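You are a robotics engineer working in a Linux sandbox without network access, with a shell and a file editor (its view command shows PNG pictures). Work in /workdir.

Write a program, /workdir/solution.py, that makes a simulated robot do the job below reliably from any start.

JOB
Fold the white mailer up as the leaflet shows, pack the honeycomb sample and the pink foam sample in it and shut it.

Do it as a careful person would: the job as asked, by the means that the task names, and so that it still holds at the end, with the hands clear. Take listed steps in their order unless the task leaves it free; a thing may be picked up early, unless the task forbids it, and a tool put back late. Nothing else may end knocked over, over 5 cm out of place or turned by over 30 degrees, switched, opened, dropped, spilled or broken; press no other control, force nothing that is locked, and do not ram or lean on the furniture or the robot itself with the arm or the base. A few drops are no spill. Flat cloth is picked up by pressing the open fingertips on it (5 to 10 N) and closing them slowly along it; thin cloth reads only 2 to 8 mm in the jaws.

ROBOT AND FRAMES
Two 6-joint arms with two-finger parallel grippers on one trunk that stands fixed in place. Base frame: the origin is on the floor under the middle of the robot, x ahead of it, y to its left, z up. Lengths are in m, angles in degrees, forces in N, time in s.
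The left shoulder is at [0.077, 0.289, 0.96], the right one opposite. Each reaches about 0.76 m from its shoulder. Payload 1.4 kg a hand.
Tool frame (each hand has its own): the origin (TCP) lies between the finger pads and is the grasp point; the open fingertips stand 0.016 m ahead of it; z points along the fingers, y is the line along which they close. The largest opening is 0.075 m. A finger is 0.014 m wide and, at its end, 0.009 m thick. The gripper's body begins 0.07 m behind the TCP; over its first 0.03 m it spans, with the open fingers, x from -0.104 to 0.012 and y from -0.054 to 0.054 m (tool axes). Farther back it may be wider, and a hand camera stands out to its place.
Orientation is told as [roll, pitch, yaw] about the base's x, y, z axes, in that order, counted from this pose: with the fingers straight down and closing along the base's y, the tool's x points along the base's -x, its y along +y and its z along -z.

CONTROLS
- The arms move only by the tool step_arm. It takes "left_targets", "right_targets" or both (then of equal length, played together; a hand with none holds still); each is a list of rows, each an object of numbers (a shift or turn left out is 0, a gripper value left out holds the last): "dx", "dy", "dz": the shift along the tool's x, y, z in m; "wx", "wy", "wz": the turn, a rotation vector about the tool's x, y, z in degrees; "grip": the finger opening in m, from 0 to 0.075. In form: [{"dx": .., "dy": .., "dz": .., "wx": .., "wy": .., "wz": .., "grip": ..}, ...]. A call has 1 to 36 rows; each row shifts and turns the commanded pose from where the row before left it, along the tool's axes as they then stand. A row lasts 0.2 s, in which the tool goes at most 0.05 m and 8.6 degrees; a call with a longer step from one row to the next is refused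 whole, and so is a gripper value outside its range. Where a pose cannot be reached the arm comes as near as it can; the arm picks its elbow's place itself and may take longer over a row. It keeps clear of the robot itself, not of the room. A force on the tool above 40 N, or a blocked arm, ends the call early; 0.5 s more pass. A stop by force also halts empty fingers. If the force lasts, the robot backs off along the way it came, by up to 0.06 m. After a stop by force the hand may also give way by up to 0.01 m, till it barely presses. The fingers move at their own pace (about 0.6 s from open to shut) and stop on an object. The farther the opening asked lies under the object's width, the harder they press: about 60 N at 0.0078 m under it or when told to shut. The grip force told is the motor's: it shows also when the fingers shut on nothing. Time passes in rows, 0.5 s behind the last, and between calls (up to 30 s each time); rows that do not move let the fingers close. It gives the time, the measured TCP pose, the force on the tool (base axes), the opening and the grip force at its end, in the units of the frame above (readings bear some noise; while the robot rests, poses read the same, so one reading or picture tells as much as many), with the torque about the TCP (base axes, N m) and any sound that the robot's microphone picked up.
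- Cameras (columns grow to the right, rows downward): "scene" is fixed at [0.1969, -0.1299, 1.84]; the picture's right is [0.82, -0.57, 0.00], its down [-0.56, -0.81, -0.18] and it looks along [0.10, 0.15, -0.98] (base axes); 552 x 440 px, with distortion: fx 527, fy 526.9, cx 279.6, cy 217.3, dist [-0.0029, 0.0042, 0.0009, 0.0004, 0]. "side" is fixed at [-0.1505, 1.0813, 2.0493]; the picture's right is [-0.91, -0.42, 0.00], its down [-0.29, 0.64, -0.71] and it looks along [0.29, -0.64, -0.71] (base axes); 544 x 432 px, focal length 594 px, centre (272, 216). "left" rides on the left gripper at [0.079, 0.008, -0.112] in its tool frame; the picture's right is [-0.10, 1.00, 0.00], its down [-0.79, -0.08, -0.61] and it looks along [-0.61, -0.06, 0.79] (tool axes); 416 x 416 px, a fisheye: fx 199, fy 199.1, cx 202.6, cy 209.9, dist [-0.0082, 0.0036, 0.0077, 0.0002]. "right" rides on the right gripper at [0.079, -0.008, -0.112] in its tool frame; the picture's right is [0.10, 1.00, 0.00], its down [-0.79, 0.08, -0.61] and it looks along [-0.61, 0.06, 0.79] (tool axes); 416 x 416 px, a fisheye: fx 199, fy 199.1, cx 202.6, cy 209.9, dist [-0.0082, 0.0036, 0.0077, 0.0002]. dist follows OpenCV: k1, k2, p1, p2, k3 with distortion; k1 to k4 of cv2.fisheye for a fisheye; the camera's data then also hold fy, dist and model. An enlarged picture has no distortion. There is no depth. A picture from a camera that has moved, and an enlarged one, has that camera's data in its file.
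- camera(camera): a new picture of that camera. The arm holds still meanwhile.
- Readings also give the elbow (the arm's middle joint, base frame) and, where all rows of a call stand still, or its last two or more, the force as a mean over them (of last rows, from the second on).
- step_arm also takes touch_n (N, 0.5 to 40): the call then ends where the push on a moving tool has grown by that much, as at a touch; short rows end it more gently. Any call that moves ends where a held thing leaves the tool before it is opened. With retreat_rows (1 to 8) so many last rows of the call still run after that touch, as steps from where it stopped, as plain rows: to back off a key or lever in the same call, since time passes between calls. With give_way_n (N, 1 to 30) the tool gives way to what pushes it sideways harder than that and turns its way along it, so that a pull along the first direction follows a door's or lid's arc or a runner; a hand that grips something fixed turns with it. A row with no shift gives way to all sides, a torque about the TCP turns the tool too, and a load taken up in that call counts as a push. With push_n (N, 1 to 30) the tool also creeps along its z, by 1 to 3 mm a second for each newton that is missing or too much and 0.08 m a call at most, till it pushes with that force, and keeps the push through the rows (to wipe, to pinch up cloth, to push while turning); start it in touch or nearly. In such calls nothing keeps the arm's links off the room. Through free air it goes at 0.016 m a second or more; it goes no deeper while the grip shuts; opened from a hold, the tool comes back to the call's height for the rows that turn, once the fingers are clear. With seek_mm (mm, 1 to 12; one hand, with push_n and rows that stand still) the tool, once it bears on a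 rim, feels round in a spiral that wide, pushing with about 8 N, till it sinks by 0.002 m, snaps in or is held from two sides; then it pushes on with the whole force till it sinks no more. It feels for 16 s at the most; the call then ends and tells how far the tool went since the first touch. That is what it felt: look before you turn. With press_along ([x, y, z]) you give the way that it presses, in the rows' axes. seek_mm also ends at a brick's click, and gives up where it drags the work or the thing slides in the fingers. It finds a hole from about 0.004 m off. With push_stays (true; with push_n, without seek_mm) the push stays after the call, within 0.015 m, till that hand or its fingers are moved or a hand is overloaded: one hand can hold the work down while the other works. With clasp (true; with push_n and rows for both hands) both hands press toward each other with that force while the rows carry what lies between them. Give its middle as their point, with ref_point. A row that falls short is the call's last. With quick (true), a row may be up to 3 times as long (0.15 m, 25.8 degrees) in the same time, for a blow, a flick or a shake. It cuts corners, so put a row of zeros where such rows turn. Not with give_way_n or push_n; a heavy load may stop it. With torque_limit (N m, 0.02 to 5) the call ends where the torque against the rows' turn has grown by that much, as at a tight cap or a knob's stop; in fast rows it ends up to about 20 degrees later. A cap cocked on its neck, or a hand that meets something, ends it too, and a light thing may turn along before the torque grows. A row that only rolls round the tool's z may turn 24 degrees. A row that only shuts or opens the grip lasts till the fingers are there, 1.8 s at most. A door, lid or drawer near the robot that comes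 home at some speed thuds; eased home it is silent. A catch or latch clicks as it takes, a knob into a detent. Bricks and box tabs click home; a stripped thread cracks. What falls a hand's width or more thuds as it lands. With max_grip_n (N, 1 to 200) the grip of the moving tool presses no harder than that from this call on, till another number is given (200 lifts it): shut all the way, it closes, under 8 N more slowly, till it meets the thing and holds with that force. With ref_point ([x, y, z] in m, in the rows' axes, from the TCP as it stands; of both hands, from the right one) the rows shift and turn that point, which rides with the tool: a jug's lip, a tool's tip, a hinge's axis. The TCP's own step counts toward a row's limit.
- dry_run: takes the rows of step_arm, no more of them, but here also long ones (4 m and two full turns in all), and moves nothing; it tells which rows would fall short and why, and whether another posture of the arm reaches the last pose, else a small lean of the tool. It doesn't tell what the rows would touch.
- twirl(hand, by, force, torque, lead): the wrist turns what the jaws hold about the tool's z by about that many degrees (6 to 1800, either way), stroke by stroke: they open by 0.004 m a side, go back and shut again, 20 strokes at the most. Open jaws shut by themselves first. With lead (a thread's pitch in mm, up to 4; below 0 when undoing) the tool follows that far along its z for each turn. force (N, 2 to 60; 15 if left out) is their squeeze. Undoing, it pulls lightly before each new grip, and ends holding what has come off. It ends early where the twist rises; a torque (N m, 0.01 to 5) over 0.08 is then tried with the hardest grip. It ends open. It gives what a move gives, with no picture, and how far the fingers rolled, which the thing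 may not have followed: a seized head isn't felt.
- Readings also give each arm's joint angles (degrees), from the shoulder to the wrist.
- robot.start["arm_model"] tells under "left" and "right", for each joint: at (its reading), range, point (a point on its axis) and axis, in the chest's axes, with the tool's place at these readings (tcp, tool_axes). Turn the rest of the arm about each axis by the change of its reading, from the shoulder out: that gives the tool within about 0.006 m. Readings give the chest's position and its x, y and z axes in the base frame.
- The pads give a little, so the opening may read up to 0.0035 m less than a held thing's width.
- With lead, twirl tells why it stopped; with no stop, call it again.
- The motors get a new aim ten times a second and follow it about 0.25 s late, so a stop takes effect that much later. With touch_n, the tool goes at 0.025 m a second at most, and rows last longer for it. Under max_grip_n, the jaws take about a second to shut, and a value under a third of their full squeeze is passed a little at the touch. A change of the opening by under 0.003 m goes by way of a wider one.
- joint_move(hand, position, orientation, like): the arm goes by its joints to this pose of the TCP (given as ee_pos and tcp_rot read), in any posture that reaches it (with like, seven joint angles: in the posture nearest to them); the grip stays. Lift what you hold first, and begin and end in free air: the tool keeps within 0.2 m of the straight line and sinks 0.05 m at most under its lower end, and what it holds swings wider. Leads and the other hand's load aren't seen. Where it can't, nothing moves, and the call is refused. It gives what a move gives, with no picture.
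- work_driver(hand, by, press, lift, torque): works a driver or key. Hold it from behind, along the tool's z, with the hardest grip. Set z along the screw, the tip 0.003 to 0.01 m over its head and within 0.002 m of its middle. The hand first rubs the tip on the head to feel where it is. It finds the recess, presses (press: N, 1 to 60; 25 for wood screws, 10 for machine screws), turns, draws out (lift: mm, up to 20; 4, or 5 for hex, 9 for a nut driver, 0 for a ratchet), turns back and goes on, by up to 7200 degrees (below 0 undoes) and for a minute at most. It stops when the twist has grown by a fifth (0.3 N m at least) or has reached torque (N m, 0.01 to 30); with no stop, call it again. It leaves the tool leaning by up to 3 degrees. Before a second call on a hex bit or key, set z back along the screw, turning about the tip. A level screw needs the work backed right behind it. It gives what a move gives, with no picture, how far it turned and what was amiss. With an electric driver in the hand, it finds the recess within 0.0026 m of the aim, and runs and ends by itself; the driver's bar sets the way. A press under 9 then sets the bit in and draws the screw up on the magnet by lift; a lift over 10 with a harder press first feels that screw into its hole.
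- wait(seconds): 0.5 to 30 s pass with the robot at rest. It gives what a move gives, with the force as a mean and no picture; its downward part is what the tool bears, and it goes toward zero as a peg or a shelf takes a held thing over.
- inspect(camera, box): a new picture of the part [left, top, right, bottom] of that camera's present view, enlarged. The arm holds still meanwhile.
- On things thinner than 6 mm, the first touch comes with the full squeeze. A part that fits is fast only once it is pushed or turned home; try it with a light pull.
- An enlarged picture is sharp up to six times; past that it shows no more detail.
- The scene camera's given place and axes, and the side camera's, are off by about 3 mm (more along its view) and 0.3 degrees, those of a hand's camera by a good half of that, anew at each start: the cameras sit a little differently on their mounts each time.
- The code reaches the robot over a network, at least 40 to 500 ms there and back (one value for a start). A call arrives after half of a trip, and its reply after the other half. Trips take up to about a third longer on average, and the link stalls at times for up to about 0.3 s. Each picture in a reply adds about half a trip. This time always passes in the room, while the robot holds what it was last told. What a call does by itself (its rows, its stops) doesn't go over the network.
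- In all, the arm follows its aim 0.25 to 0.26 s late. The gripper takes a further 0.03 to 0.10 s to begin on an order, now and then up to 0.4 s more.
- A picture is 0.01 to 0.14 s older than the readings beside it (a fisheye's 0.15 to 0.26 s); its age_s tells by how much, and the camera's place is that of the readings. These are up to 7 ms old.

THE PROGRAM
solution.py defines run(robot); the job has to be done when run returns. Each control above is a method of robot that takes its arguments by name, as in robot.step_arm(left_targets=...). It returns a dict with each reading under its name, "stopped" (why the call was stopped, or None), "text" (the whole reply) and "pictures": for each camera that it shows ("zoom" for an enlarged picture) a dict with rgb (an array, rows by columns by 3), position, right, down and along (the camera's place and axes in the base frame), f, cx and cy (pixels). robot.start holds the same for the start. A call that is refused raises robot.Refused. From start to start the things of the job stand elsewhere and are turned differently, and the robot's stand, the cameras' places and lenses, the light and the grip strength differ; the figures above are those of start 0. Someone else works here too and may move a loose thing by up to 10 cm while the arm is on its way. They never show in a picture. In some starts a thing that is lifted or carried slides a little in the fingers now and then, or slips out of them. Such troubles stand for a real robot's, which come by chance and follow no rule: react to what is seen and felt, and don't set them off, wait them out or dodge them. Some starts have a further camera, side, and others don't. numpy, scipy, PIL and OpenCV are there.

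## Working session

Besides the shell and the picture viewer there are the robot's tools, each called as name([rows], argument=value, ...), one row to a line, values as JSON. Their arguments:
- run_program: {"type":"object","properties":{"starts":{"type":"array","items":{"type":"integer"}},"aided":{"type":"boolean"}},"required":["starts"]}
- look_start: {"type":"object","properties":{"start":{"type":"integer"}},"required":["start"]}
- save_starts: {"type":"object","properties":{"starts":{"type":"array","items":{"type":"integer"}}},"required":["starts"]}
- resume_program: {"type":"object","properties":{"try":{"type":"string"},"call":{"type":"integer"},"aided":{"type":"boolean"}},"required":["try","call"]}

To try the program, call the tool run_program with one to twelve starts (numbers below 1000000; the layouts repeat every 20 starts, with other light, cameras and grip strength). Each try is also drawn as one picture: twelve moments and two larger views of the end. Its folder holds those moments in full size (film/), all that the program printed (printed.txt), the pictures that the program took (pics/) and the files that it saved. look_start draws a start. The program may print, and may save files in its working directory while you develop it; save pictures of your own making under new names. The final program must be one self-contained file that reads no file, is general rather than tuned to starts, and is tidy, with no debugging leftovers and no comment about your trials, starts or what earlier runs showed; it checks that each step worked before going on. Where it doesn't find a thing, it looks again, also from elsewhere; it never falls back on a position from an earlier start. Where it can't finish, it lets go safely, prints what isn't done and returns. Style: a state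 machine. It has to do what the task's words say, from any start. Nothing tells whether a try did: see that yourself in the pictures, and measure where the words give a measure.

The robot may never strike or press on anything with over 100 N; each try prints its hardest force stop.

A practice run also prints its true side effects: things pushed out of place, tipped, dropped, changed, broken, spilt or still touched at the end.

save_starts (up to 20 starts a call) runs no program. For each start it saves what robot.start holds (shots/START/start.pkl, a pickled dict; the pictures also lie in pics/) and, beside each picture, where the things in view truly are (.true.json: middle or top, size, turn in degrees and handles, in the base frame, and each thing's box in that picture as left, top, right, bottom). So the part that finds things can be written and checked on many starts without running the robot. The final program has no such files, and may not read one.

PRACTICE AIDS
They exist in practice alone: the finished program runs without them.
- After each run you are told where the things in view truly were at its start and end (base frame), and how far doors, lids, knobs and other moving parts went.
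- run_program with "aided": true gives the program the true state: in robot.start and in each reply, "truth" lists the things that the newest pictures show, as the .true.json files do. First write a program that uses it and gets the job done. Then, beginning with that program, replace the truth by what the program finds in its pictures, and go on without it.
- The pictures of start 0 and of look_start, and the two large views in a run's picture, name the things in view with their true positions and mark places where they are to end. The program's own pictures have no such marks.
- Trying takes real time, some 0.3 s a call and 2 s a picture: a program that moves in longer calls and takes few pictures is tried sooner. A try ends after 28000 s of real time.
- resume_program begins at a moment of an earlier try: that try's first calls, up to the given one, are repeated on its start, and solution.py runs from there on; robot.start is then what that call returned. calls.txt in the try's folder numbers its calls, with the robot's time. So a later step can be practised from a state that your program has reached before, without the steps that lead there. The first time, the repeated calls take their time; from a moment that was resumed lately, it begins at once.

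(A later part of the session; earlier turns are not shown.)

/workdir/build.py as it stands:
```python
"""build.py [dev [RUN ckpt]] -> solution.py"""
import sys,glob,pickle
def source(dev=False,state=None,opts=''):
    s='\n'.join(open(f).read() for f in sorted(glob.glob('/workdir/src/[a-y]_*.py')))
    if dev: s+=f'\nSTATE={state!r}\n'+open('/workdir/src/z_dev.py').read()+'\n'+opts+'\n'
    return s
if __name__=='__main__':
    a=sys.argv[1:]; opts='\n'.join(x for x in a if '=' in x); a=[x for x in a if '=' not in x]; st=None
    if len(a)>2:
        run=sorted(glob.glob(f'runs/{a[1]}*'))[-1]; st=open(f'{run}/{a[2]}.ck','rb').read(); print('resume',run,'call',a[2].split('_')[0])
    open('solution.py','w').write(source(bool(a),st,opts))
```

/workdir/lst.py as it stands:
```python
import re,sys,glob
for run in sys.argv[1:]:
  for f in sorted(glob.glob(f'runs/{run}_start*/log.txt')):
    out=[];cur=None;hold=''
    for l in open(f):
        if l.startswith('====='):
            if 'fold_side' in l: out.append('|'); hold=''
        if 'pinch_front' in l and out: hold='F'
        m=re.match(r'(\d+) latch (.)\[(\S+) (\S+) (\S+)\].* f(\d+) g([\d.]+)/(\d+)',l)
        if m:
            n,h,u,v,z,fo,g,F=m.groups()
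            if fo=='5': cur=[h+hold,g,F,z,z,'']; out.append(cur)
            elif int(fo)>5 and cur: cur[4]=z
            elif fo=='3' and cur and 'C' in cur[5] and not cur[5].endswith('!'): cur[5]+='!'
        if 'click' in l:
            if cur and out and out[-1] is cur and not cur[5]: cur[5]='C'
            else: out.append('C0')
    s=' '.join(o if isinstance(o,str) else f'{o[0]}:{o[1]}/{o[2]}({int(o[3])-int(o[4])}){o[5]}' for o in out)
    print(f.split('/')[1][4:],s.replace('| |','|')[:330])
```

run_program(starts=[208,209], aided=true)

```text
start 208: the program ran to its end; ended at 979 s after 404 calls; force stops 0; side effects: none; picture: runs/074_start208/film.png
truly, at the start (base frame, m): white mailer middle [0.336, 0.141, 0.741], turned -88.0 degrees; honeycomb sample middle [0.268, -0.161, 0.749], turned -103.0 degrees; white mailer inside top [0.34, 0.141, 0.743], turned -88.0 degrees; pink foam sample middle [0.372, -0.289, 0.748], turned 164.0 degrees; white mailer right inner wall middle [0.343, -0.052, 0.741], turned to -0.0 degrees (shut 90.0, open 0.0); white mailer front wall middle [0.256, 0.138, 0.741], turned to 0.0 degrees (shut 90.0, open 0.0); white mailer right outer wall middle [0.34, 0.013, 0.741], turned to -0.0 degrees (shut 90.0, open 0.0); white mailer right front ear middle [0.261, 0.021, 0.741], turned to -0.0 degrees (shut 90.0, open 0.0); white mailer back wall middle [0.417, 0.143, 0.741], turned to -0.0 degrees (shut 90.0, open 0.0); white mailer right wall top middle [0.342, -0.02, 0.741], turned to -0.0 degrees (shut 90.0, open 0.0); white mailer right back ear middle [0.42, 0.026, 0.741], turned to 0.0 degrees (shut 90.0, open 0.0); white mailer left front ear middle [0.253, 0.255, 0.741], turned to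 -0.0 degrees (shut 90.0, open 0.0); white mailer left outer wall middle [0.332, 0.269, 0.741], turned to -0.0 degrees (shut 90.0, open 0.0); white mailer left back ear middle [0.412, 0.261, 0.741], turned to 0.0 degrees (shut 90.0, open 0.0); white mailer lid middle [0.497, 0.146, 0.741], turned to -0.0 degrees (shut 90.0, open 0.0); white mailer left wall top middle [0.331, 0.301, 0.741], turned to -0.0 degrees (shut 90.0, open 0.0)
truly, at the end (base frame, m): white mailer middle [0.38, 0.179, 0.741], turned -88.0 degrees; honeycomb sample middle [0.268, -0.161, 0.749], turned -103.0 degrees; white mailer inside top [0.384, 0.179, 0.743], turned -88.0 degrees; pink foam sample middle [0.372, -0.289, 0.748], turned 164.0 degrees; white mailer right lid wing middle [0.437, 0.073, 0.851], turned to -0.2 degrees (shut 90.0, open 0.0); white mailer left lid wing middle [0.429, 0.289, 0.851], turned to -0.4 degrees (shut 90.0, open 0.0); white mailer left wall top middle [0.376, 0.274, 0.801], turned to 79.9 degrees (shut 90.0, open 0.0); white mailer right wall top middle [0.383, 0.084, 0.801], turned to 81.2 degrees (shut 90.0, open 0.0); white mailer left outer wall middle [0.376, 0.277, 0.771], turned to 89.6 degrees (shut 90.0, open 0.0); white mailer right outer wall middle [0.383, 0.08, 0.771], turned to 89.6 degrees (shut 90.0, open 0.0); white mailer left front ear middle [0.345, 0.273, 0.771], turned to 89.4 degrees (shut 90.0, open 0.0); white mailer left inner wall middle [0.376, 0.27, 0.773], turned to 99.3 degrees (shut 90.0, open 0.0); white mailer right front ear middle [0.352, 0.083, 0.771], turned to 89.4 degrees (shut 90.0, open 0.0); white mailer right inner wall middle [0.383, 0.087, 0.773], turned to 98.0 degrees (shut 90.0, open 0.0); white mailer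 left back ear middle [0.405, 0.275, 0.77], turned to 89.4 degrees (shut 90.0, open 0.0); white mailer right back ear middle [0.413, 0.085, 0.77], turned to 89.4 degrees (shut 90.0, open 0.0)
truly, parts that move: white mailer right inner wall turns from 90 (shut) to 0 (open) degrees: -0 at the start, -0.1 to 111.1 on the way, 98 at the end; white mailer front wall turns from 90 (shut) to 0 (open) degrees: 0 at the start, 0 to 142.8 on the way, 85.8 at the end; white mailer right outer wall turns from 90 (shut) to 0 (open) degrees: -0 at the start, -0.1 to 90.1 on the way, 89.6 at the end; white mailer right front ear turns from 90 (shut) to 0 (open) degrees: -0 at the start, -13.4 to 146.8 on the way, 89.4 at the end; white mailer back wall turns from 90 (shut) to 0 (open) degrees: -0 at the start, -0 to 138.1 on the way, 88.6 at the end; white mailer right wall top turns from 90 (shut) to 0 (open) degrees: -0 at the start, -0 to 98.1 on the way, 81.2 at the end; white mailer right back ear turns from 90 (shut) to 0 (open) degrees: 0 at the start, -5.1 to 140 on the way, 89.4 at the end; white mailer left front ear turns from 90 (shut) to 0 (open) degrees: -0 at the start, -13.4 to 140.4 on the way, 89.4 at the end
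fold_side left: the arms are held back
END pack honeycomb {'fold_side left': 3}

start 209: the program ran to its end; ended at 982 s after 422 calls; force stops 0; side effects: none; picture: runs/074_start209/film.png
truly, at the start (base frame, m): white mailer middle [0.285, 0.219, 0.741], turned -82.0 degrees; honeycomb sample middle [0.294, -0.115, 0.749], turned 53.0 degrees; white mailer inside top [0.289, 0.219, 0.743], turned -82.0 degrees; pink foam sample middle [0.484, 0.035, 0.748], turned 161.0 degrees; glue pot middle [0.546, -0.5, 1.009], turned 90.0 degrees; rubber stamp middle [0.496, -0.68, 1.003], turned -90.0 degrees; white mailer left outer wall middle [0.266, 0.345, 0.741], turned to -0.0 degrees (shut 90.0, open 0.0); white mailer left front ear middle [0.189, 0.323, 0.741], turned to -0.0 degrees (shut 90.0, open 0.0); white mailer left back ear middle [0.346, 0.347, 0.741], turned to 0.0 degrees (shut 90.0, open 0.0); white mailer left wall top middle [0.261, 0.378, 0.741], turned to -0.0 degrees (shut 90.0, open 0.0); white mailer front wall middle [0.205, 0.207, 0.741], turned to 0.0 degrees (shut 90.0, open 0.0); white mailer back wall middle [0.365, 0.231, 0.741], turned to -0.0 degrees (shut 90.0, open 0.0); white mailer left inner wall middle [0.256, 0.409, 0.741], turned to -0.0 degrees (shut 90.0, open 0.0); white mailer left lid wing middle [0.428, 0.35, 0.741], turned to 0.0 degrees (shut 90.0, open 0.0); white mailer lid middle [0.444, 0.242, 0.741], turned to -0.0 degrees (shut 90.0, open 0.0); white mailer right outer wall middle [0.304, 0.092, 0.741], turned to -0.0 degrees (shut 90.0, open 0.0)
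truly, at the end (base frame, m): white mailer middle [0.388, 0.192, 0.741], turned -85.0 degrees; honeycomb sample middle [0.323, -0.141, 0.749], turned 1.0 degrees; white mailer inside top [0.392, 0.193, 0.743], turned -85.0 degrees; pink foam sample middle [0.534, -0.1, 0.748], turned -180.0 degrees; white mailer left lid wing middle [0.433, 0.305, 0.851], turned to -0.0 degrees (shut 90.0, open 0.0); white mailer right lid wing middle [0.451, 0.089, 0.851], turned to 0.0 degrees (shut 90.0, open 0.0); white mailer right wall top middle [0.396, 0.097, 0.801], turned to 81.5 degrees (shut 90.0, open 0.0); white mailer left wall top middle [0.381, 0.287, 0.801], turned to 80.1 degrees (shut 90.0, open 0.0); white mailer right outer wall middle [0.397, 0.094, 0.771], turned to 89.6 degrees (shut 90.0, open 0.0); white mailer left outer wall middle [0.38, 0.291, 0.771], turned to 89.6 degrees (shut 90.0, open 0.0); white mailer right front ear middle [0.366, 0.095, 0.771], turned to 89.4 degrees (shut 90.0, open 0.0); white mailer left front ear middle [0.35, 0.285, 0.771], turned to 89.4 degrees (shut 90.0, open 0.0); white mailer right inner wall middle [0.396, 0.101, 0.773], turned to 97.7 degrees (shut 90.0, open 0.0); white mailer left inner wall middle [0.381, 0.283, 0.773], turned to 99.0 degrees (shut 90.0, open 0.0); white mailer right back ear middle [0.426, 0.1, 0.77], turned to 89.4 degrees (shut 90.0, open 0.0); white mailer left back ear middle [0.41, 0.29, 0.77], turned to 89.4 degrees (shut 90.0, open 0.0)
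truly, parts that move: white mailer left outer wall turns from 90 (shut) to 0 (open) degrees: -0 at the start, -0 to 90.3 on the way, 89.6 at the end; white mailer left front ear turns from 90 (shut) to 0 (open) degrees: -0 at the start, -21.4 to 150.8 on the way, 89.4 at the end; white mailer left back ear turns from 90 (shut) to 0 (open) degrees: 0 at the start, -1.2 to 141.5 on the way, 89.4 at the end; white mailer left wall top turns from 90 (shut) to 0 (open) degrees: -0 at the start, -0 to 99.5 on the way, 80.1 at the end; white mailer front wall turns from 90 (shut) to 0 (open) degrees: 0 at the start, 0 to 145.7 on the way, 86.7 at the end; white mailer back wall turns from 90 (shut) to 0 (open) degrees: -0 at the start, -0 to 138.2 on the way, 88.4 at the end; white mailer left inner wall turns from 90 (shut) to 0 (open) degrees: -0 at the start, -0 to 111.8 on the way, 99 at the end; white mailer left lid wing turns from 90 (shut) to 0 (open) degrees: 0 at the start, -0.3 to 11.4 on the way, -0 at the end
END pack honeycomb {'make_room foam': 3}
```

```bash
cd /workdir; W=200 ./lg 074_start208 fold_side | grep -vE "search|follow" | sed -E 's/(LFE|RFE|LBE|RBE)=[0-9-]+ ?//g' | cut -c1-200 | head -64; python lst.py 074
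```

```text
===== 244 fold_side left t=605
247 hold_for_sid r[173 104 131] e[-1 0 -1] r0 f0 g55.1/0 fr=85 ba=66 | [-0.2 -0.5] -0.1
248 hold_for_sid r[69 92 95] e[-2 -2 -1] r0 f0 g55.1/0 fr=85 ba=66 | [-0.2 -0.6] -0.0
249 hold_for_sid r[68 92 97] e[-2 -2 1] r1 f0 g2.2/57 fr=85 ba=67 li=5 | [-0.9 3.4] -0.2
250 hold_for_sid r[70 54 102] e[0 2 -2] r0 f4 g2.1/57 fr=85 ba=89 | [0.8 2.1] -0.5
251 hold_for_sid r[70 53 100] e[0 2 -4] r1 f9 g2.1/57 fr=85 ba=90 | [0.9 2.2] -0.5
   track 0.024 0.58
  ERR [ 0.3 -0.8 -0. ] 
255 LOOK [389.8 185.9 -85.8] fr=86 ba=88 li=2 RW=2
256 meet_edge l[-234 -22 17] e[0 0 1] r0 f0 g0.0/40 fr=85 ba=90 | [-0.9 -0.2] 0.1
257 meet_edge l[-234 -21 6] e[0 1 1] r0 f0 g0.0/40 fr=85 ba=90 | [-0.8 -0.2] 0.1
260 meet_edge l[-234 -20 -1] e[0 1 0] r0 f4 g0.0/40 fr=85 ba=90 | [-0.8 -0.3] 0.0
261 meet_edge l[-232 -21 -1] e[0 0 0] r0 f5 g0.0/40 fr=85 ba=90 | [-0.8 -0.3] 0.0
262 meet_edge l[-230 -20 -1] e[0 0 0] r0 f5 g0.0/40 fr=85 ba=90 | [-0.9 -0.4] -0.0
263 meet_edge l[-230 -20 -1] e[-2 0 0] r0 f5 g0.0/40 fr=85 ba=90 | [-0.9 -0.4] -0.0
264 lift_by_edge l[-102 -24 116] e[1 -4 -5] r1 f3 g0.0/39 fr=85 ba=90 | [-0.5 -0.5] -0.1
265 lift_by_edge l[-198 -18 80] e[1 2 0] r0 f0 g0.0/40 fr=85 ba=90 | [-0.6 -0.4] -0.1
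266 lift_side_fl l[-219 -20 87] e[2 0 0] r0 f0 g0.0/40 fr=85 ba=90 | [-0.5 -0.4] -0.1
   track 0.024 0.46
  ERR [ 0.8 -0.9  0. ]
270 LOOK [390.2 185.4 -85.9] fr=85 ba=90
271 roll_inner_w l[-119 -11 88] e[-5 -1 -4] r1 f0 g0.0/40 fr=85 ba=90 | [-0.8 -0.5] 0.0
272 roll_inner_w l[-93 -10 51] e[2 -1 -1] r1 f4 g42.3/2 fr=84 ba=90 | [-0.6 -0.9] -0.0
273 waited fr=85 ba=90 | [-1. -0.9] -0.1
274 fold_side l[-86 -4 28] e[5 8 4] r2 f2 g34.1/1 fr=86 ba=90 | [-1. -0.9] -0.1
275 latch l[-86 -4 27] e[9 8 3] r2 f0 g34.2/1 fr=86 ba=90 | [-1. -0.9] -0.1
276 latch l[-95 -5 28] e[0 7 4] r2 f0 g8.8/23 fr=86 ba=90 | [-0.5 -1. ] 0.1
277 latch l[-93 -5 28] e[2 7 4] r2 f0 g14.7/1 fr=86 ba=90 | [-0.5 -1.1] 0.1
278 latch l[-95 -5 28] e[0 7 4] r2 f0 g8.2/50 fr=86 ba=90 | [-0.5 -1.1] 0.1
279 latch l[-95 -5 29] e[0 7 6] r2 f5 g8.2/49 fr=86 ba=90 | [-0.5 -1.1] 0.1
280 latch l[-95 -5 28] e[0 7 8] r2 f9 g8.2/50 fr=86 ba=90 | [-0.5 -1.1] 0.1
281 latch l[-95 -5 28] e[0 7 10] r2 f13 g8.2/49 fr=86 ba=90 | [-0.5 -1. ] 0.0
282 latch l[-95 -5 27] e[0 7 12] r2 f15 g8.2/50 fr=86 ba=90 | [-0.5 -1. ] 0.0
283 latch l[-95 -4 28] e[0 8 9] r2 f3 g8.2/50 fr=86 ba=90 | [-0.5 -0.9] 0.1
284 latch l[-93 -4 29] e[2 8 4] r2 f0 g15.3/0 fr=85 ba=89 | [-0.5 -1. ] 0.0
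   ! 285 ['stopped in row 2 (left hand): the held thing left the tool; the commanded pose is now the measured one']
   ! 286 ['stopped (left hand): the held thing left the tool; the commanded pose is now the measured one']
   ! 287 ['stopped (left hand): the held thing left the tool; the commanded pose is now the measured one']
   ! 288 ['stopped (left hand): the held thing left the tool; the commanded pose is now the measured one']
   ! 289 ['stopped (left hand): the held thing left the tool; the commanded pose is now the measured one']
   ! 290 ['stopped (left hand): the held thing left the tool; the commanded pose is now the measured one']
   ! 291 ['stopped (left hand): the held thing left the tool; the commanded pose is now the measured one']
291 latch l[-95 -5 28] e[0 7 4] r1 f0 g8.8/21 fr=85 ba=89 li=2 | [-0.6 -1.5] -0.1
TROUBLE the arms are held back
296 back_off l[-96 -35 94] e[0 4 1] r0 f0 g34.1/0 fr=85 ba=84 | [3.7 -7.9] 2.7
297 back_off l[-230 -37 218] e[0 2 -2] r0 f0 g34.1/0 fr=85 ba=84 | [3.9 -8.4] 2.6
298 home l[-230 -9 128] e[0 1 -2] r1 f0 g0.0/42 fr=85 ba=84 | [3.7 -8.4] 2.5
299 back_off r[133 52 130] e[0 1 -1] r0 f0 g27.2/0 fr=85 ba=84 | [5.6 -8.4] 0.1
300 back_off r[230 52 220] e[0 0 0] r0 f0 g27.2/0 fr=85 ba=84 | [5.9 -9.7] -0.5
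301 home r[231 -11 130] e[1 -1 0] r0 f0 g0.0/42 fr=85 ba=84 | [5.9 -11.1] -0.6
302 recover l[-229 -10 127] e[1 0 -3] r1 f0 g0.0/42 r[231 -11 130] e[1 -1 0] r0 f0 g0.0/42 fr=85 ba=84 | [5.9 -11.1] -0.6
   track 0.024 0.72
  ERR [-0.1 -0.1 -0.2] ba=-4
306 LOOK [379.5 178.7 -86.6] fr=86 ba=79 li=3
===== 306 fold_side left t=738
309 hold_for_sid r[173 74 142] e[-1 2 1] r1 f0 g54.8/0 fr=85 ba=84 | [-0.1 0.1] 0.2
310 hold_for_sid r[67 68 104] e[-3 -1 1] r0 f0 g54.8/0 fr=85 ba=81 | [-0.2 0.1] 0.2
311 hold_for_sid r[67 68 105] e[-3 0 2] r0 f0 g2.5/57 fr=85 ba=81 li=2 | [-0.3 1. ] -0.1
312 hold_for_sid r[68 53 105] e[-2 2 0] r1 f4 g2.4/57 fr=85 ba=89 | [-0.2 1. ] -0.2
313 hold_for_sid r[69 52 103] e[-1 1 -2] r1 f9 g2.4/57 fr=85 ba=90 | [-0.1 1. ] -0.2
   track 0.024 0.51
  ERR [-0.  -0.5 -0.1]
317 LOOK [380.5 178.6 -86.9] fr=86 ba=88 li=2 RW=2
318 roll_inner_w l[-86 -9 55] e[-4 1 0] r1 f0 g47.9/0 fr=84 ba=89 li=2 | [-0.2 0.3] -0.1
start208 | l:8.2/49(2) | l:8.4/19(1)C! | r:8.0/50(1) r:9.3/9(2)C! |
start209 | l:8.9/19(2)C! | r:8.8/19(2)C r:9.6/6(0) |
```

```bash
cd /workdir && sed -n '336,416p' runs/073_start209/calls.txt | awk '{printf "%s:%s:%s ",$1,$2,substr($4,1,2)}'; echo
```

```text
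336:779.0:st 337:780.2:wa 338:780.4:ca 339:780.7:ca 340:781.2:in 341:790.1:st 342:794.7:st 343:803.4:wa 344:805.9:st 345:807.2:st 346:809.5:st 347:811.7:st 348:813.5:st 349:815.0:st 350:816.5:st 351:818.0:st 352:819.5:st 353:821.4:st 354:823.1:st 355:825.0:st 356:826.0:jo 357:827.0:jo 358:827.9:jo 359:828.8:jo 360:830.5:st 361:832.0:st 362:833.5:st 363:835.0:st 364:836.5:st 365:838.4:st 366:840.1:st 367:842.0:st 368:843.5:st 369:845.0:st 370:846.5:st 371:848.0:st 372:849.9:st 373:851.6:st 374:852.9:st 375:855.0:st 376:857.5:st 377:859.8:st 378:864.8:st 379:868.6:st 380:870.9:st 381:872.8:st 382:874.5:st 383:875.8:st 384:877.9:st 385:879.6:st 386:881.5:st 387:882.9:st 388:884.4:st 389:885.9:st 390:887.4:st 391:889.3:st 392:891.0:st 393:892.9:st 394:894.4:st 395:895.9:st 396:897.4:st 397:898.9:st 398:900.9:st 399:902.6:st 400:904.4:st 401:905.9:st 402:907.4:st 403:908.9:st 404:910.4:st 405:912.3:st 406:914.0:st 407:915.2:st 408:917.1:st 409:919.0:st 410:922.1:st 411:924.6:st 412:926.5:st 413:931.1:st 414:932.3:wa 415:932.5:ca 416:932.9:ca 
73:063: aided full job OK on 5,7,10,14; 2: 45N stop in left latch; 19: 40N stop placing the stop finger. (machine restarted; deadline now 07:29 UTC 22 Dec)
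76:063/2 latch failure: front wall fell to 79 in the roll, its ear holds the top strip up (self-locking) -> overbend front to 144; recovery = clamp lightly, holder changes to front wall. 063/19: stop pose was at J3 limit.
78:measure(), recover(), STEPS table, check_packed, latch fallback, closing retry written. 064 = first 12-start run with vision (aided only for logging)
```

```bash
cd /workdir && cat runs/0[4-7]*/log.txt | grep -a '^   ! ' | sed -E 's/^   ! [0-9]+ //; s/[0-9.]+/N/g' | cut -c1-170 | sort | uniq -c | sort -rn | head -24; for r in 064 067 068; do python lst.py $r | cut -c1-170; done
```

```text
    184 ['hardest press of base, trunk or arm so far: N N']
    103 ['heard: click']
     61 ['stopped in row N (right hand): the held thing left the tool; the commanded pose is now the measured one']
     61 ['stopped in row N (left hand): the held thing left the tool; the commanded pose is now the measured one']
     45 ['the right forearm leant on something, up to N N', 'hardest press of base, trunk or arm so far: N N']
     17 ['the right forearm leant on something, up to N N', 'hardest press of base, trunk or arm so far: N N', 'stopped in row N (right hand): the arm was b
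     12 ['the right forearm leant on something, up to N N', 'hardest press of base, trunk or arm so far: N N', 'stopped in row N (right hand): the arm was 
     12 ['stopped (left hand): the held thing left the tool; the commanded pose is now the measured one']
      9 ['the right forearm leant on something, up to N N']
      6 ['stopped in row N (left hand): the force on the tool passed its limit at N N (the readings are from after the stop); the commanded pose is now the m
      6    ! ik short left N [ N  N  N  N  N -N]
      5 ['stopped in row N (left hand): the force on the tool passed its limit at N N (the readings are from after the stop); the commanded pose is now the measured one']
      4 ["right hand out of reach, approached as far as the arm can: row N (row N: the arm can't take that pose from this posture; short by N m and N degr
      3 ['the left forearm leant on something, up to N N']
      2 ['stopped in row N (right hand): the force on the tool passed its limit at N N (the readings are from after the stop); the commanded pose is now the 
      2 ['stopped (right hand): the held thing left the tool; the commanded pose is now the measured one']
      2 ['heard: click', 'stopped in row N (right hand): the held thing left the tool; the commanded pose is now the measured one']
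      1 ['the right forearm leant on something, up to N N', 'stopped in row N (right hand): the arm was blocked; the commanded pose is now the measured one']
      1 ['the right forearm leant on something, up to N N', 'stopped in row N (right hand): the arm was blocked; the commanded pose is now the measured one'
      1 ['the right forearm leant on something, up to N N', 'stopped in row N (right hand): the arm was blocked (forearm on something outside); the commande
      1 ['the left forearm leant on something, up to N N', 'stopped in row N (right hand): the held thing left the tool; the commanded pose is now the measured one']
      1 ['stopped in row N (right hand): the force on the tool passed its limit at N N (the readings are from after the stop); the commanded pose is now the
      1 ['stopped in row N (left hand): the arm was blocked (hand on something outside); the commanded pose is now the measured one']
      1 ['right hand out of reach, approached as far as the arm can: row N (row N: joint N at its end (N is at the shoulder); short by N m and N degrees
start0 | l:9.2/12(8)C! | r:8.5/49(20)C! |
start1 | l:8.9/20(3)C! | r:8.4/40(1) r:9.6/7(9)C! |
start11 
start12 | l:9.7/8(10) l:9.6/4(8)C! | r:11.4/20(5) r:9.8/5(15) rF:9.2/6(2)C! |
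start13 | C0 l:9.5/9(0) | r:8.9/20(2)C! |
start19 | l:8.3/24(4)C! | r:9.0/19(2) r:9.1/9(2)C! |
start2 | l:8.7/21(3)C! | l:11.6/26(1) l:12.0/24(2) | |
start3 | l:9.4/8(6)C! | r:8.8/36(2) r:9.8/4(17) rF:9.2/7(2)C! |
start4 | l:9.4/10(3)C! | r:8.7/40(3) r:10.5/8(25) | rF:11.1/19(7) rF:11.2/12(6) rF:9.0/8(2)C! |
start6 | l:8.9/21(1)C! | r:9.1/7(1)C! | r:9.6/7(11) r:9.4/4(17) rF:9.4/5(15) rF:9.3/11(2) rF:9.7/6(11) | r:9.3/8(11) r:9.8/4(17) rF:9.6/8(10) rF:9.2/13(2) rF:9.6/6(15) |
start8 | l:8.9/18(2)C! | r:8.8/27(1) r:10.2/6(15) rF:9.4/8(3)C! |
start9 | l:9.4/7(10)C! | r:9.1/8(3)C! |
start10 | l:19.8/16(2) l:18.6/8(4) lF:8.7/17(2)C! | r:19.4/17(2) r:16.1/7(6) rF:8.4/36(2) rF:8.5/36(2) rF:8.6/36(1) | r:8.2/35(2) r:8.8/27(2) rF:8.4/39(2) rF:8.6/34(1) rF
start11 
start12 | l:18.8/16(2) l:8.5/35(1) lF:8.5/36(1) lF:8.5/26(2) lF:9.0/34(1) | C0 | r:17.8/16(1) r:9.4/8(1)C! |
start13 | l:19.1/12(4) l:8.4/41(1) lF:8.5/40(2) lF:8.5/37(2) lF:8.4/37(1) | l:8.4/36(1) l:8.3/36(1) lF:8.5/40(0) lF:8.4/36(1) lF:8.4/36(1) | l:8.5/36(1) l:8.2/34(2) lF:8.
start14 | l:19.9/16(3) l:9.4/8(2)C! | r:17.3/12(2) r:8.2/36(2) rF:8.7/39(2) rF:8.6/29(2) rF:8.6/36(2) | r:8.5/37(2) r:8.5/35(2) rF:8.1/38(3) rF:8.7/35(2) rF:8.4/35(3) | r
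start15 | l:19.6/15(2) l:8.8/34(2) lF:8.5/32(2) lF:8.5/32(2) lF:8.8/35(2) | l:8.5/32(2) l:8.5/35(2) lF:8.5/34(3) lF:8.7/35(2) lF:8.5/32(1) | l:8.5/33(2) l:8.4/34(2) lF:8.
start16 | l:19.6/14(2) l:9.2/10(1)C! | r:18.2/15(1) r:8.4/33(2) rF:8.6/28(2) rF:8.6/33(2) rF:8.3/31(2) | r:8.7/33(2) r:8.5/34(1) rF:8.5/33(2) rF:8.6/34(2) rF:8.3/32(1) | 
start17 | l:20.0/13(3) l:8.7/30(2) lF:8.6/26(3) lF:8.7/37(2) lF:8.7/37(2) | C0 | r:8.9/14(2)C! |
start2 | l:19.7/12(3) l:9.2/10(2)C! | r:11.4/9(9)C! |
start5 | l:19.6/16(2) l:9.2/11(2)C! | r:9.1/17(2) r:8.8/34(2) rF:8.5/27(2) rF:8.7/35(2)C! |
start7 | l:15.8/13(5) l:8.5/34(1) lF:8.7/38(1) lF:8.7/36(2) lF:8.6/37(1) | l:8.5/37(1) l:8.6/38(2) lF:8.2/37(2) lF:8.6/35(1) lF:8.7/33(1) | C0 | r:19.1/16(2)C r:9.4/9(0) 
start9 | l:20.0/13(2) l:13.1/6(7) lF:8.5/29(2) lF:8.7/31(1) lF:8.6/38(2) | l:8.6/38(2) l:8.3/41(2) lF:8.6/37(1) lF:8.2/42(1) lF:8.4/30(1) | l:8.3/37(1) l:8.5/30(2) lF:8.3
start11 | l:8.7/19(1)C! | r:8.7/28(2) r:9.6/8(3)C! |
start20 | l:8.8/30(2) l:9.4/6(2)C! | r:8.5/30(2) r:9.4/9(2)C! |
start24 | l:8.9/17(2)C! | | l:9.6/8(6) l:9.2/7(9) l:9.3/15(3) lF:8.9/27(2) lF:8.8/32(1) lF:9.5/7(8) | l:9.3/8(4) l:9.6/4(11) l:9.1/32(1) lF:9.4/8(7) lF:9.3/12(3) lF:9.5/5
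start26 | l:8.6/28(3)C! | r:8.5/29(1) r:8.9/11(26)C! |
start28 | l:8.9/19(2)C! | r:8.6/19(2) r:9.2/8(1)C! |
start29 | C0 l:9.4/9(0) | r:8.7/24(2) r:9.4/9(2)C! |
start30 | l:9.1/10(2)C! | r:8.9/47(2)C r:9.2/8(0) |
start33 
start34 | l:8.5/30(3) l:9.5/5(8)C! | r:9.4/10(2)C! |
start35 | l:8.6/27(3)C! | r:8.9/22(4) r:9.2/8(3)C! |
start36 | l:9.2/11(5)C! | r:9.0/17(4)C! |
start38 | l:9.3/10(6)C! | r:8.5/48(2)C r:9.4/8(0) |
```

```bash
cd /workdir && python build.py && cmp solution.py solution_073.py && echo same; ls runs/073_start200/pics | tail -6; cat > endsheet.py <<'EOF'
import sys,glob,cv2,numpy as np
T=[]
for r in sorted(glob.glob(f'runs/{sys.argv[1]}_start*')):
    z=sorted(glob.glob(r+'/pics/*zoom*.png'),key=lambda f:int(f.split('/')[-1].split('_')[0]))[-1]
    im=cv2.imread(z); h,w=im.shape[:2]; s=min(h,w)*0.62; im=im[int(h/2-s*.3):int(h/2+s*.62),int(w/2-s*.58):int(w/2+s*.42)]
    im=cv2.resize(im,(380,350),interpolation=cv2.INTER_AREA); cv2.putText(im,r.split('start')[1],(5,25),0,.8,(0,255,255),2); T.append(im)
while len(T)%4: T.append(T[0]*0)
cv2.imwrite('v/a.png',np.vstack([np.hstack(T[i:i+4]) for i in range(0,len(T),4)]))
EOF
python endsheet.py 073
```

```text
same
675_left.json
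675_left.png
676_right.json
676_right.png
677_zoom.json
677_zoom.png
```

View /workdir/v/a.png

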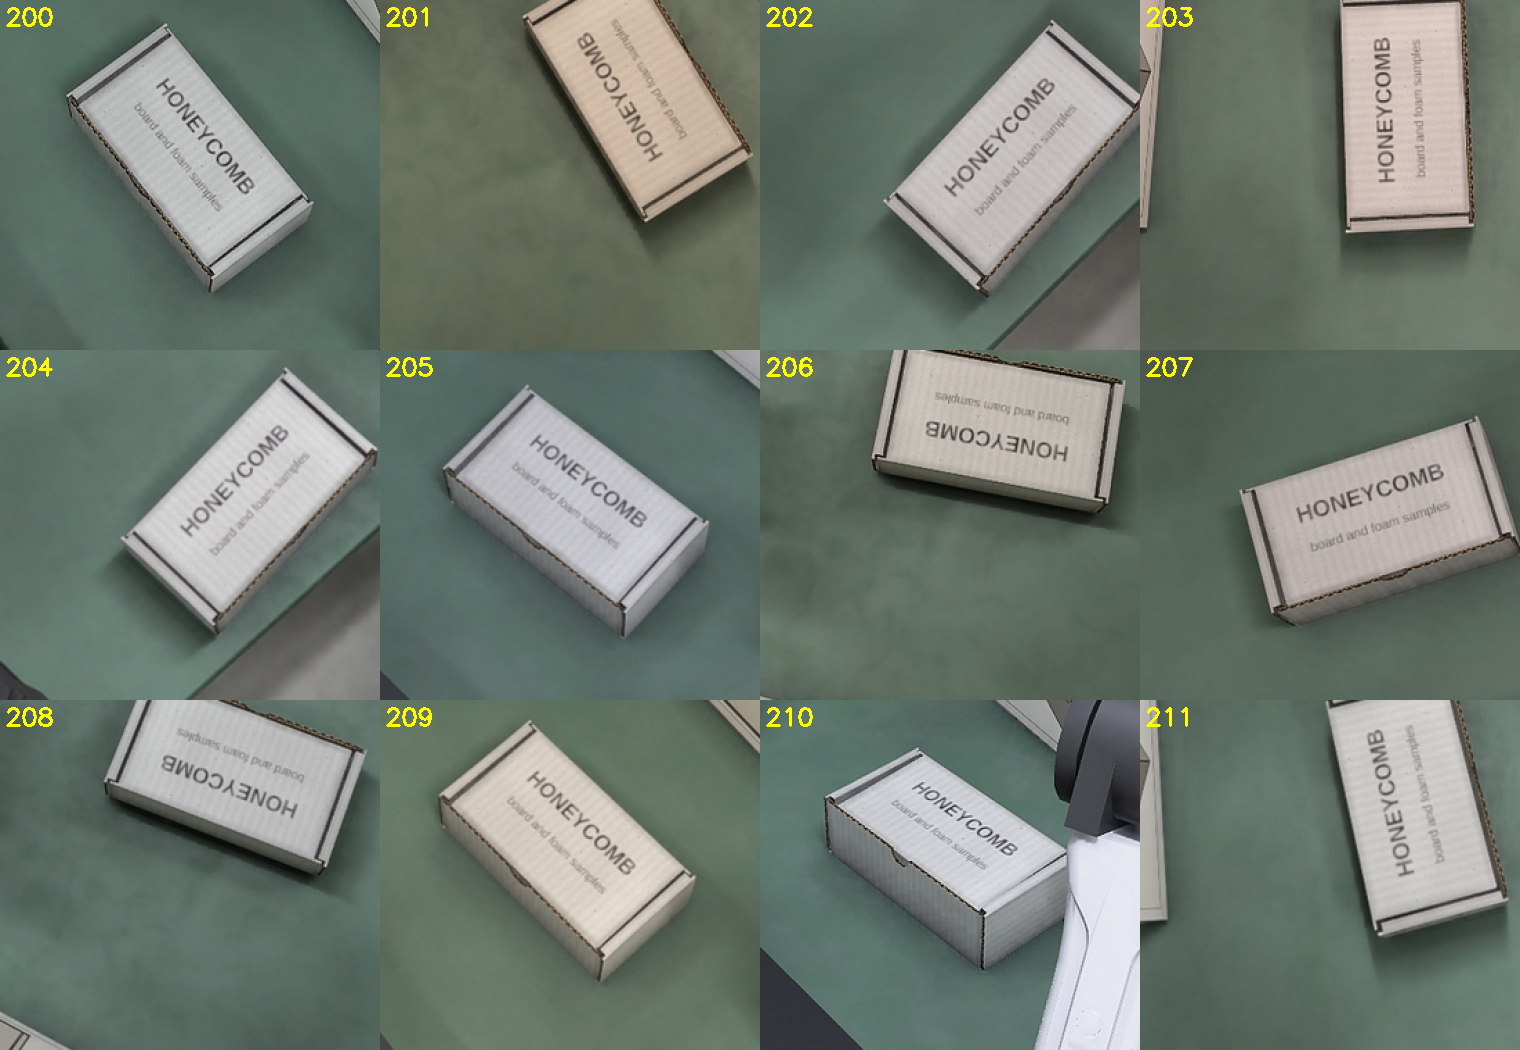

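```bash
cd /workdir; cmp solution.py solution_073.py
```

```text
(no output)
```

run_program(starts=[212,213,214,215,216,217,218,219,228,229,230,233])

```text
start 212: the program ran to its end; ended at 1549 s after 722 calls; force stops 1, the hardest at 40 N; side effects: none; picture: runs/075_start212/film.png
truly, at the start (base frame, m): white mailer middle [0.37, 0.199, 0.741], turned -115.0 degrees; honeycomb sample middle [0.368, -0.232, 0.749], turned -121.0 degrees; white mailer inside top [0.374, 0.198, 0.743], turned -115.0 degrees; pink foam sample middle [0.492, -0.073, 0.748], turned -169.0 degrees; white mailer front wall middle [0.297, 0.233, 0.741], turned to 0.0 degrees (shut 90.0, open 0.0); white mailer left front ear middle [0.346, 0.339, 0.741], turned to -0.0 degrees (shut 90.0, open 0.0); white mailer right front ear middle [0.249, 0.126, 0.741], turned to -0.0 degrees (shut 90.0, open 0.0); white mailer back wall middle [0.444, 0.166, 0.741], turned to -0.0 degrees (shut 90.0, open 0.0); white mailer left outer wall middle [0.423, 0.316, 0.741], turned to -0.0 degrees (shut 90.0, open 0.0); white mailer right outer wall middle [0.317, 0.083, 0.741], turned to -0.0 degrees (shut 90.0, open 0.0); white mailer left wall top middle [0.437, 0.346, 0.741], turned to -0.0 degrees (shut 90.0, open 0.0); white mailer right wall top middle [0.303, 0.053, 0.741], turned to -0.0 degrees (shut 90.0, open 0.0); white mailer left back ear middle [0.491, 0.273, 0.741], turned to 0.0 degrees (shut 90.0, open 0.0); white mailer right back ear middle [0.393, 0.06, 0.741], turned to 0.0 degrees (shut 90.0, open 0.0); white mailer left inner wall middle [0.45, 0.375, 0.741], turned to -0.0 degrees (shut 90.0, open 0.0); white mailer right inner wall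 middle [0.29, 0.024, 0.741], turned to -0.0 degrees (shut 90.0, open 0.0)
truly, at the end (base frame, m): white mailer middle [0.381, 0.123, 0.741], turned -85.0 degrees; honeycomb sample middle [0.382, 0.129, 0.752], turned -84.0 degrees; white mailer inside top [0.385, 0.124, 0.743], turned -85.0 degrees; white mailer right wall top middle [0.39, 0.028, 0.801], turned to 81.6 degrees (shut 90.0, open 0.0); white mailer left wall top middle [0.372, 0.218, 0.801], turned to 80.6 degrees (shut 90.0, open 0.0); white mailer right outer wall middle [0.39, 0.025, 0.771], turned to 89.6 degrees (shut 90.0, open 0.0); white mailer left outer wall middle [0.372, 0.221, 0.771], turned to 89.6 degrees (shut 90.0, open 0.0); white mailer right front ear middle [0.36, 0.026, 0.77], turned to 89.4 degrees (shut 90.0, open 0.0); white mailer right inner wall middle [0.389, 0.032, 0.773], turned to 97.6 degrees (shut 90.0, open 0.0); white mailer left inner wall middle [0.373, 0.214, 0.773], turned to 98.6 degrees (shut 90.0, open 0.0); white mailer left front ear middle [0.343, 0.215, 0.77], turned to 89.4 degrees (shut 90.0, open 0.0); white mailer right lid wing middle [0.39, 0.038, 0.777], turned to 93.4 degrees (shut 90.0, open 0.0); white mailer left back ear middle [0.401, 0.221, 0.769], turned to 89.5 degrees (shut 90.0, open 0.0); white mailer right back ear middle [0.418, 0.031, 0.769], turned to 89.5 degrees (shut 90.0, open 0.0); white mailer left lid wing middle [0.375, 0.208, 0.777], turned to 95.9 degrees (shut 90.0, open 0.0); white mailer lid middle [0.382, 0.123, 0.798], turned to 91.9 degrees (shut 90.0, open 0.0)
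truly, parts that move: white mailer front wall turns from 90 (shut) to 0 (open) degrees: 0 at the start, 0 to 141.8 on the way, 89.2 at the end; white mailer left front ear turns from 90 (shut) to 0 (open) degrees: -0 at the start, -11.3 to 143 on the way, 89.4 at the end; white mailer right front ear turns from 90 (shut) to 0 (open) degrees: -0 at the start, -11.3 to 148.4 on the way, 89.4 at the end; white mailer back wall turns from 90 (shut) to 0 (open) degrees: -0 at the start, -0 to 138 on the way, 90.7 at the end; white mailer left outer wall turns from 90 (shut) to 0 (open) degrees: -0 at the start, -0 to 90.3 on the way, 89.6 at the end; white mailer right outer wall turns from 90 (shut) to 0 (open) degrees: -0 at the start, -0.1 to 90.4 on the way, 89.6 at the end; white mailer left wall top turns from 90 (shut) to 0 (open) degrees: -0 at the start, -0 to 97.9 on the way, 80.6 at the end; white mailer right wall top turns from 90 (shut) to 0 (open) degrees: -0 at the start, -0 to 98.5 on the way, 81.6 at the end
place_blank: stopped in row 6 (left hand): the force on the tool passed its limit at 40 N (the readings are from after the stop); the commanded pose is now the measured one
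fold_side left: the arms are held back
The mailer is folded, packed and shut.

start 213: the program ran to its end; ended at 1297 s after 618 calls; force stops 0; side effects: none; picture: runs/075_start213/film.png
truly, at the start (base frame, m): white mailer middle [0.28, 0.195, 0.741], turned -65.0 degrees; honeycomb sample middle [0.282, -0.213, 0.749], turned -83.0 degrees; white mailer inside top [0.284, 0.196, 0.743], turned -65.0 degrees; pink foam sample middle [0.462, -0.171, 0.748], turned 97.0 degrees; white mailer right outer wall middle [0.334, 0.079, 0.741], turned to -0.0 degrees (shut 90.0, open 0.0); white mailer front wall middle [0.207, 0.16, 0.741], turned to 0.0 degrees (shut 90.0, open 0.0); white mailer back wall middle [0.354, 0.229, 0.741], turned to -0.0 degrees (shut 90.0, open 0.0); white mailer right front ear middle [0.258, 0.055, 0.741], turned to -0.0 degrees (shut 90.0, open 0.0); white mailer right back ear middle [0.402, 0.122, 0.741], turned to 0.0 degrees (shut 90.0, open 0.0); white mailer right wall top middle [0.348, 0.049, 0.741], turned to -0.0 degrees (shut 90.0, open 0.0); white mailer right inner wall middle [0.362, 0.02, 0.741], turned to -0.0 degrees (shut 90.0, open 0.0); white mailer lid middle [0.426, 0.262, 0.741], turned to -0.0 degrees (shut 90.0, open 0.0); white mailer right lid wing middle [0.472, 0.164, 0.741], turned to 0.0 degrees (shut 90.0, open 0.0); white mailer left outer wall middle [0.226, 0.311, 0.741], turned to -0.0 degrees (shut 90.0, open 0.0); white mailer left front ear middle [0.158, 0.267, 0.741], turned to -0.0 degrees (shut 90.0, open 0.0); white mailer left back ear middle [0.303, 0.335, 0.741], turned to 0.0 degrees (shut 90.0, open 0.0)
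truly, at the end (base frame, m): white mailer middle [0.391, 0.114, 0.741], turned -88.0 degrees; white mailer inside top [0.395, 0.114, 0.743], turned -88.0 degrees; pink foam sample middle [0.397, 0.118, 0.769], turned 90.0 degrees; white mailer right wall top middle [0.395, 0.019, 0.801], turned to 81.3 degrees (shut 90.0, open 0.0); white mailer left wall top middle [0.388, 0.209, 0.801], turned to 81.6 degrees (shut 90.0, open 0.0); white mailer right outer wall middle [0.395, 0.016, 0.771], turned to 89.6 degrees (shut 90.0, open 0.0); white mailer left outer wall middle [0.388, 0.213, 0.771], turned to 89.6 degrees (shut 90.0, open 0.0); white mailer right front ear middle [0.366, 0.018, 0.77], turned to 89.4 degrees (shut 90.0, open 0.0); white mailer right inner wall middle [0.395, 0.023, 0.773], turned to 97.9 degrees (shut 90.0, open 0.0); white mailer right lid wing middle [0.396, 0.03, 0.777], turned to 95.8 degrees (shut 90.0, open 0.0); white mailer left front ear middle [0.358, 0.208, 0.77], turned to 89.4 degrees (shut 90.0, open 0.0); white mailer right back ear middle [0.423, 0.02, 0.769], turned to 89.5 degrees (shut 90.0, open 0.0); white mailer left inner wall middle [0.388, 0.206, 0.773], turned to 97.7 degrees (shut 90.0, open 0.0); white mailer left lid wing middle [0.389, 0.2, 0.777], turned to 94.5 degrees (shut 90.0, open 0.0); white mailer left back ear middle [0.416, 0.21, 0.769], turned to 89.5 degrees (shut 90.0, open 0.0); white mailer lid middle [0.392, 0.114, 0.798], turned to 91.5 degrees (shut 90.0, open 0.0)
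truly, parts that move: white mailer right outer wall turns from 90 (shut) to 0 (open) degrees: -0 at the start, -0.1 to 90.1 on the way, 89.6 at the end; white mailer front wall turns from 90 (shut) to 0 (open) degrees: 0 at the start, 0 to 146.7 on the way, 89.1 at the end; white mailer back wall turns from 90 (shut) to 0 (open) degrees: -0 at the start, -0 to 138.3 on the way, 91.1 at the end; white mailer right front ear turns from 90 (shut) to 0 (open) degrees: -0 at the start, -24.1 to 142.9 on the way, 89.4 at the end; white mailer right back ear turns from 90 (shut) to 0 (open) degrees: 0 at the start, -5.4 to 140.5 on the way, 89.5 at the end; white mailer right wall top turns from 90 (shut) to 0 (open) degrees: -0 at the start, -0 to 99.2 on the way, 81.3 at the end; white mailer right inner wall turns from 90 (shut) to 0 (open) degrees: -0 at the start, -0 to 111.5 on the way, 97.9 at the end; white mailer lid turns from 90 (shut) to 0 (open) degrees: -0 at the start, -2.6 to 91.6 on the way, 91.5 at the end
The mailer is folded, packed and shut.

start 214: the program ran to its end; ended at 1349 s after 646 calls; force stops 0; side effects: none; picture: runs/075_start214/film.png
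truly, at the start (base frame, m): white mailer middle [0.425, 0.027, 0.741], turned -117.0 degrees; honeycomb sample middle [0.448, -0.252, 0.749], turned 76.0 degrees; white mailer inside top [0.428, 0.025, 0.743], turned -117.0 degrees; pink foam sample middle [0.561, -0.263, 0.748], turned 45.0 degrees; white mailer left front ear middle [0.407, 0.168, 0.741], turned to -0.0 degrees (shut 90.0, open 0.0); white mailer left inner wall middle [0.512, 0.199, 0.741], turned to -0.0 degrees (shut 90.0, open 0.0); white mailer left wall top middle [0.498, 0.17, 0.741], turned to -0.0 degrees (shut 90.0, open 0.0); white mailer left outer wall middle [0.483, 0.141, 0.741], turned to -0.0 degrees (shut 90.0, open 0.0); glue pot middle [0.696, -0.65, 1.009], turned 90.0 degrees
truly, at the end (base frame, m): white mailer middle [0.382, 0.109, 0.741], turned -87.0 degrees; honeycomb sample middle [0.386, 0.113, 0.752], turned 93.0 degrees; white mailer inside top [0.386, 0.109, 0.743], turned -87.0 degrees; pink foam sample middle [0.387, 0.115, 0.769], turned 93.0 degrees; white mailer right wall top middle [0.387, 0.014, 0.801], turned to 81.7 degrees (shut 90.0, open 0.0); white mailer left wall top middle [0.377, 0.204, 0.801], turned to 81.3 degrees (shut 90.0, open 0.0); white mailer right outer wall middle [0.387, 0.01, 0.771], turned to 89.6 degrees (shut 90.0, open 0.0); white mailer left outer wall middle [0.377, 0.207, 0.771], turned to 89.6 degrees (shut 90.0, open 0.0); white mailer right front ear middle [0.358, 0.012, 0.77], turned to 89.4 degrees (shut 90.0, open 0.0); white mailer right inner wall middle [0.387, 0.017, 0.773], turned to 97.5 degrees (shut 90.0, open 0.0); white mailer left front ear middle [0.347, 0.202, 0.77], turned to 89.4 degrees (shut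 90.0, open 0.0); white mailer right lid wing middle [0.388, 0.024, 0.777], turned to 94.4 degrees (shut 90.0, open 0.0); white mailer left inner wall middle [0.377, 0.2, 0.773], turned to 97.9 degrees (shut 90.0, open 0.0); white mailer left lid wing middle [0.379, 0.194, 0.777], turned to 95.8 degrees (shut 90.0, open 0.0); white mailer left back ear middle [0.405, 0.205, 0.769], turned to 89.5 degrees (shut 90.0, open 0.0); white mailer lid middle [0.383, 0.109, 0.798], turned to 91.8 degrees (shut 90.0, open 0.0)
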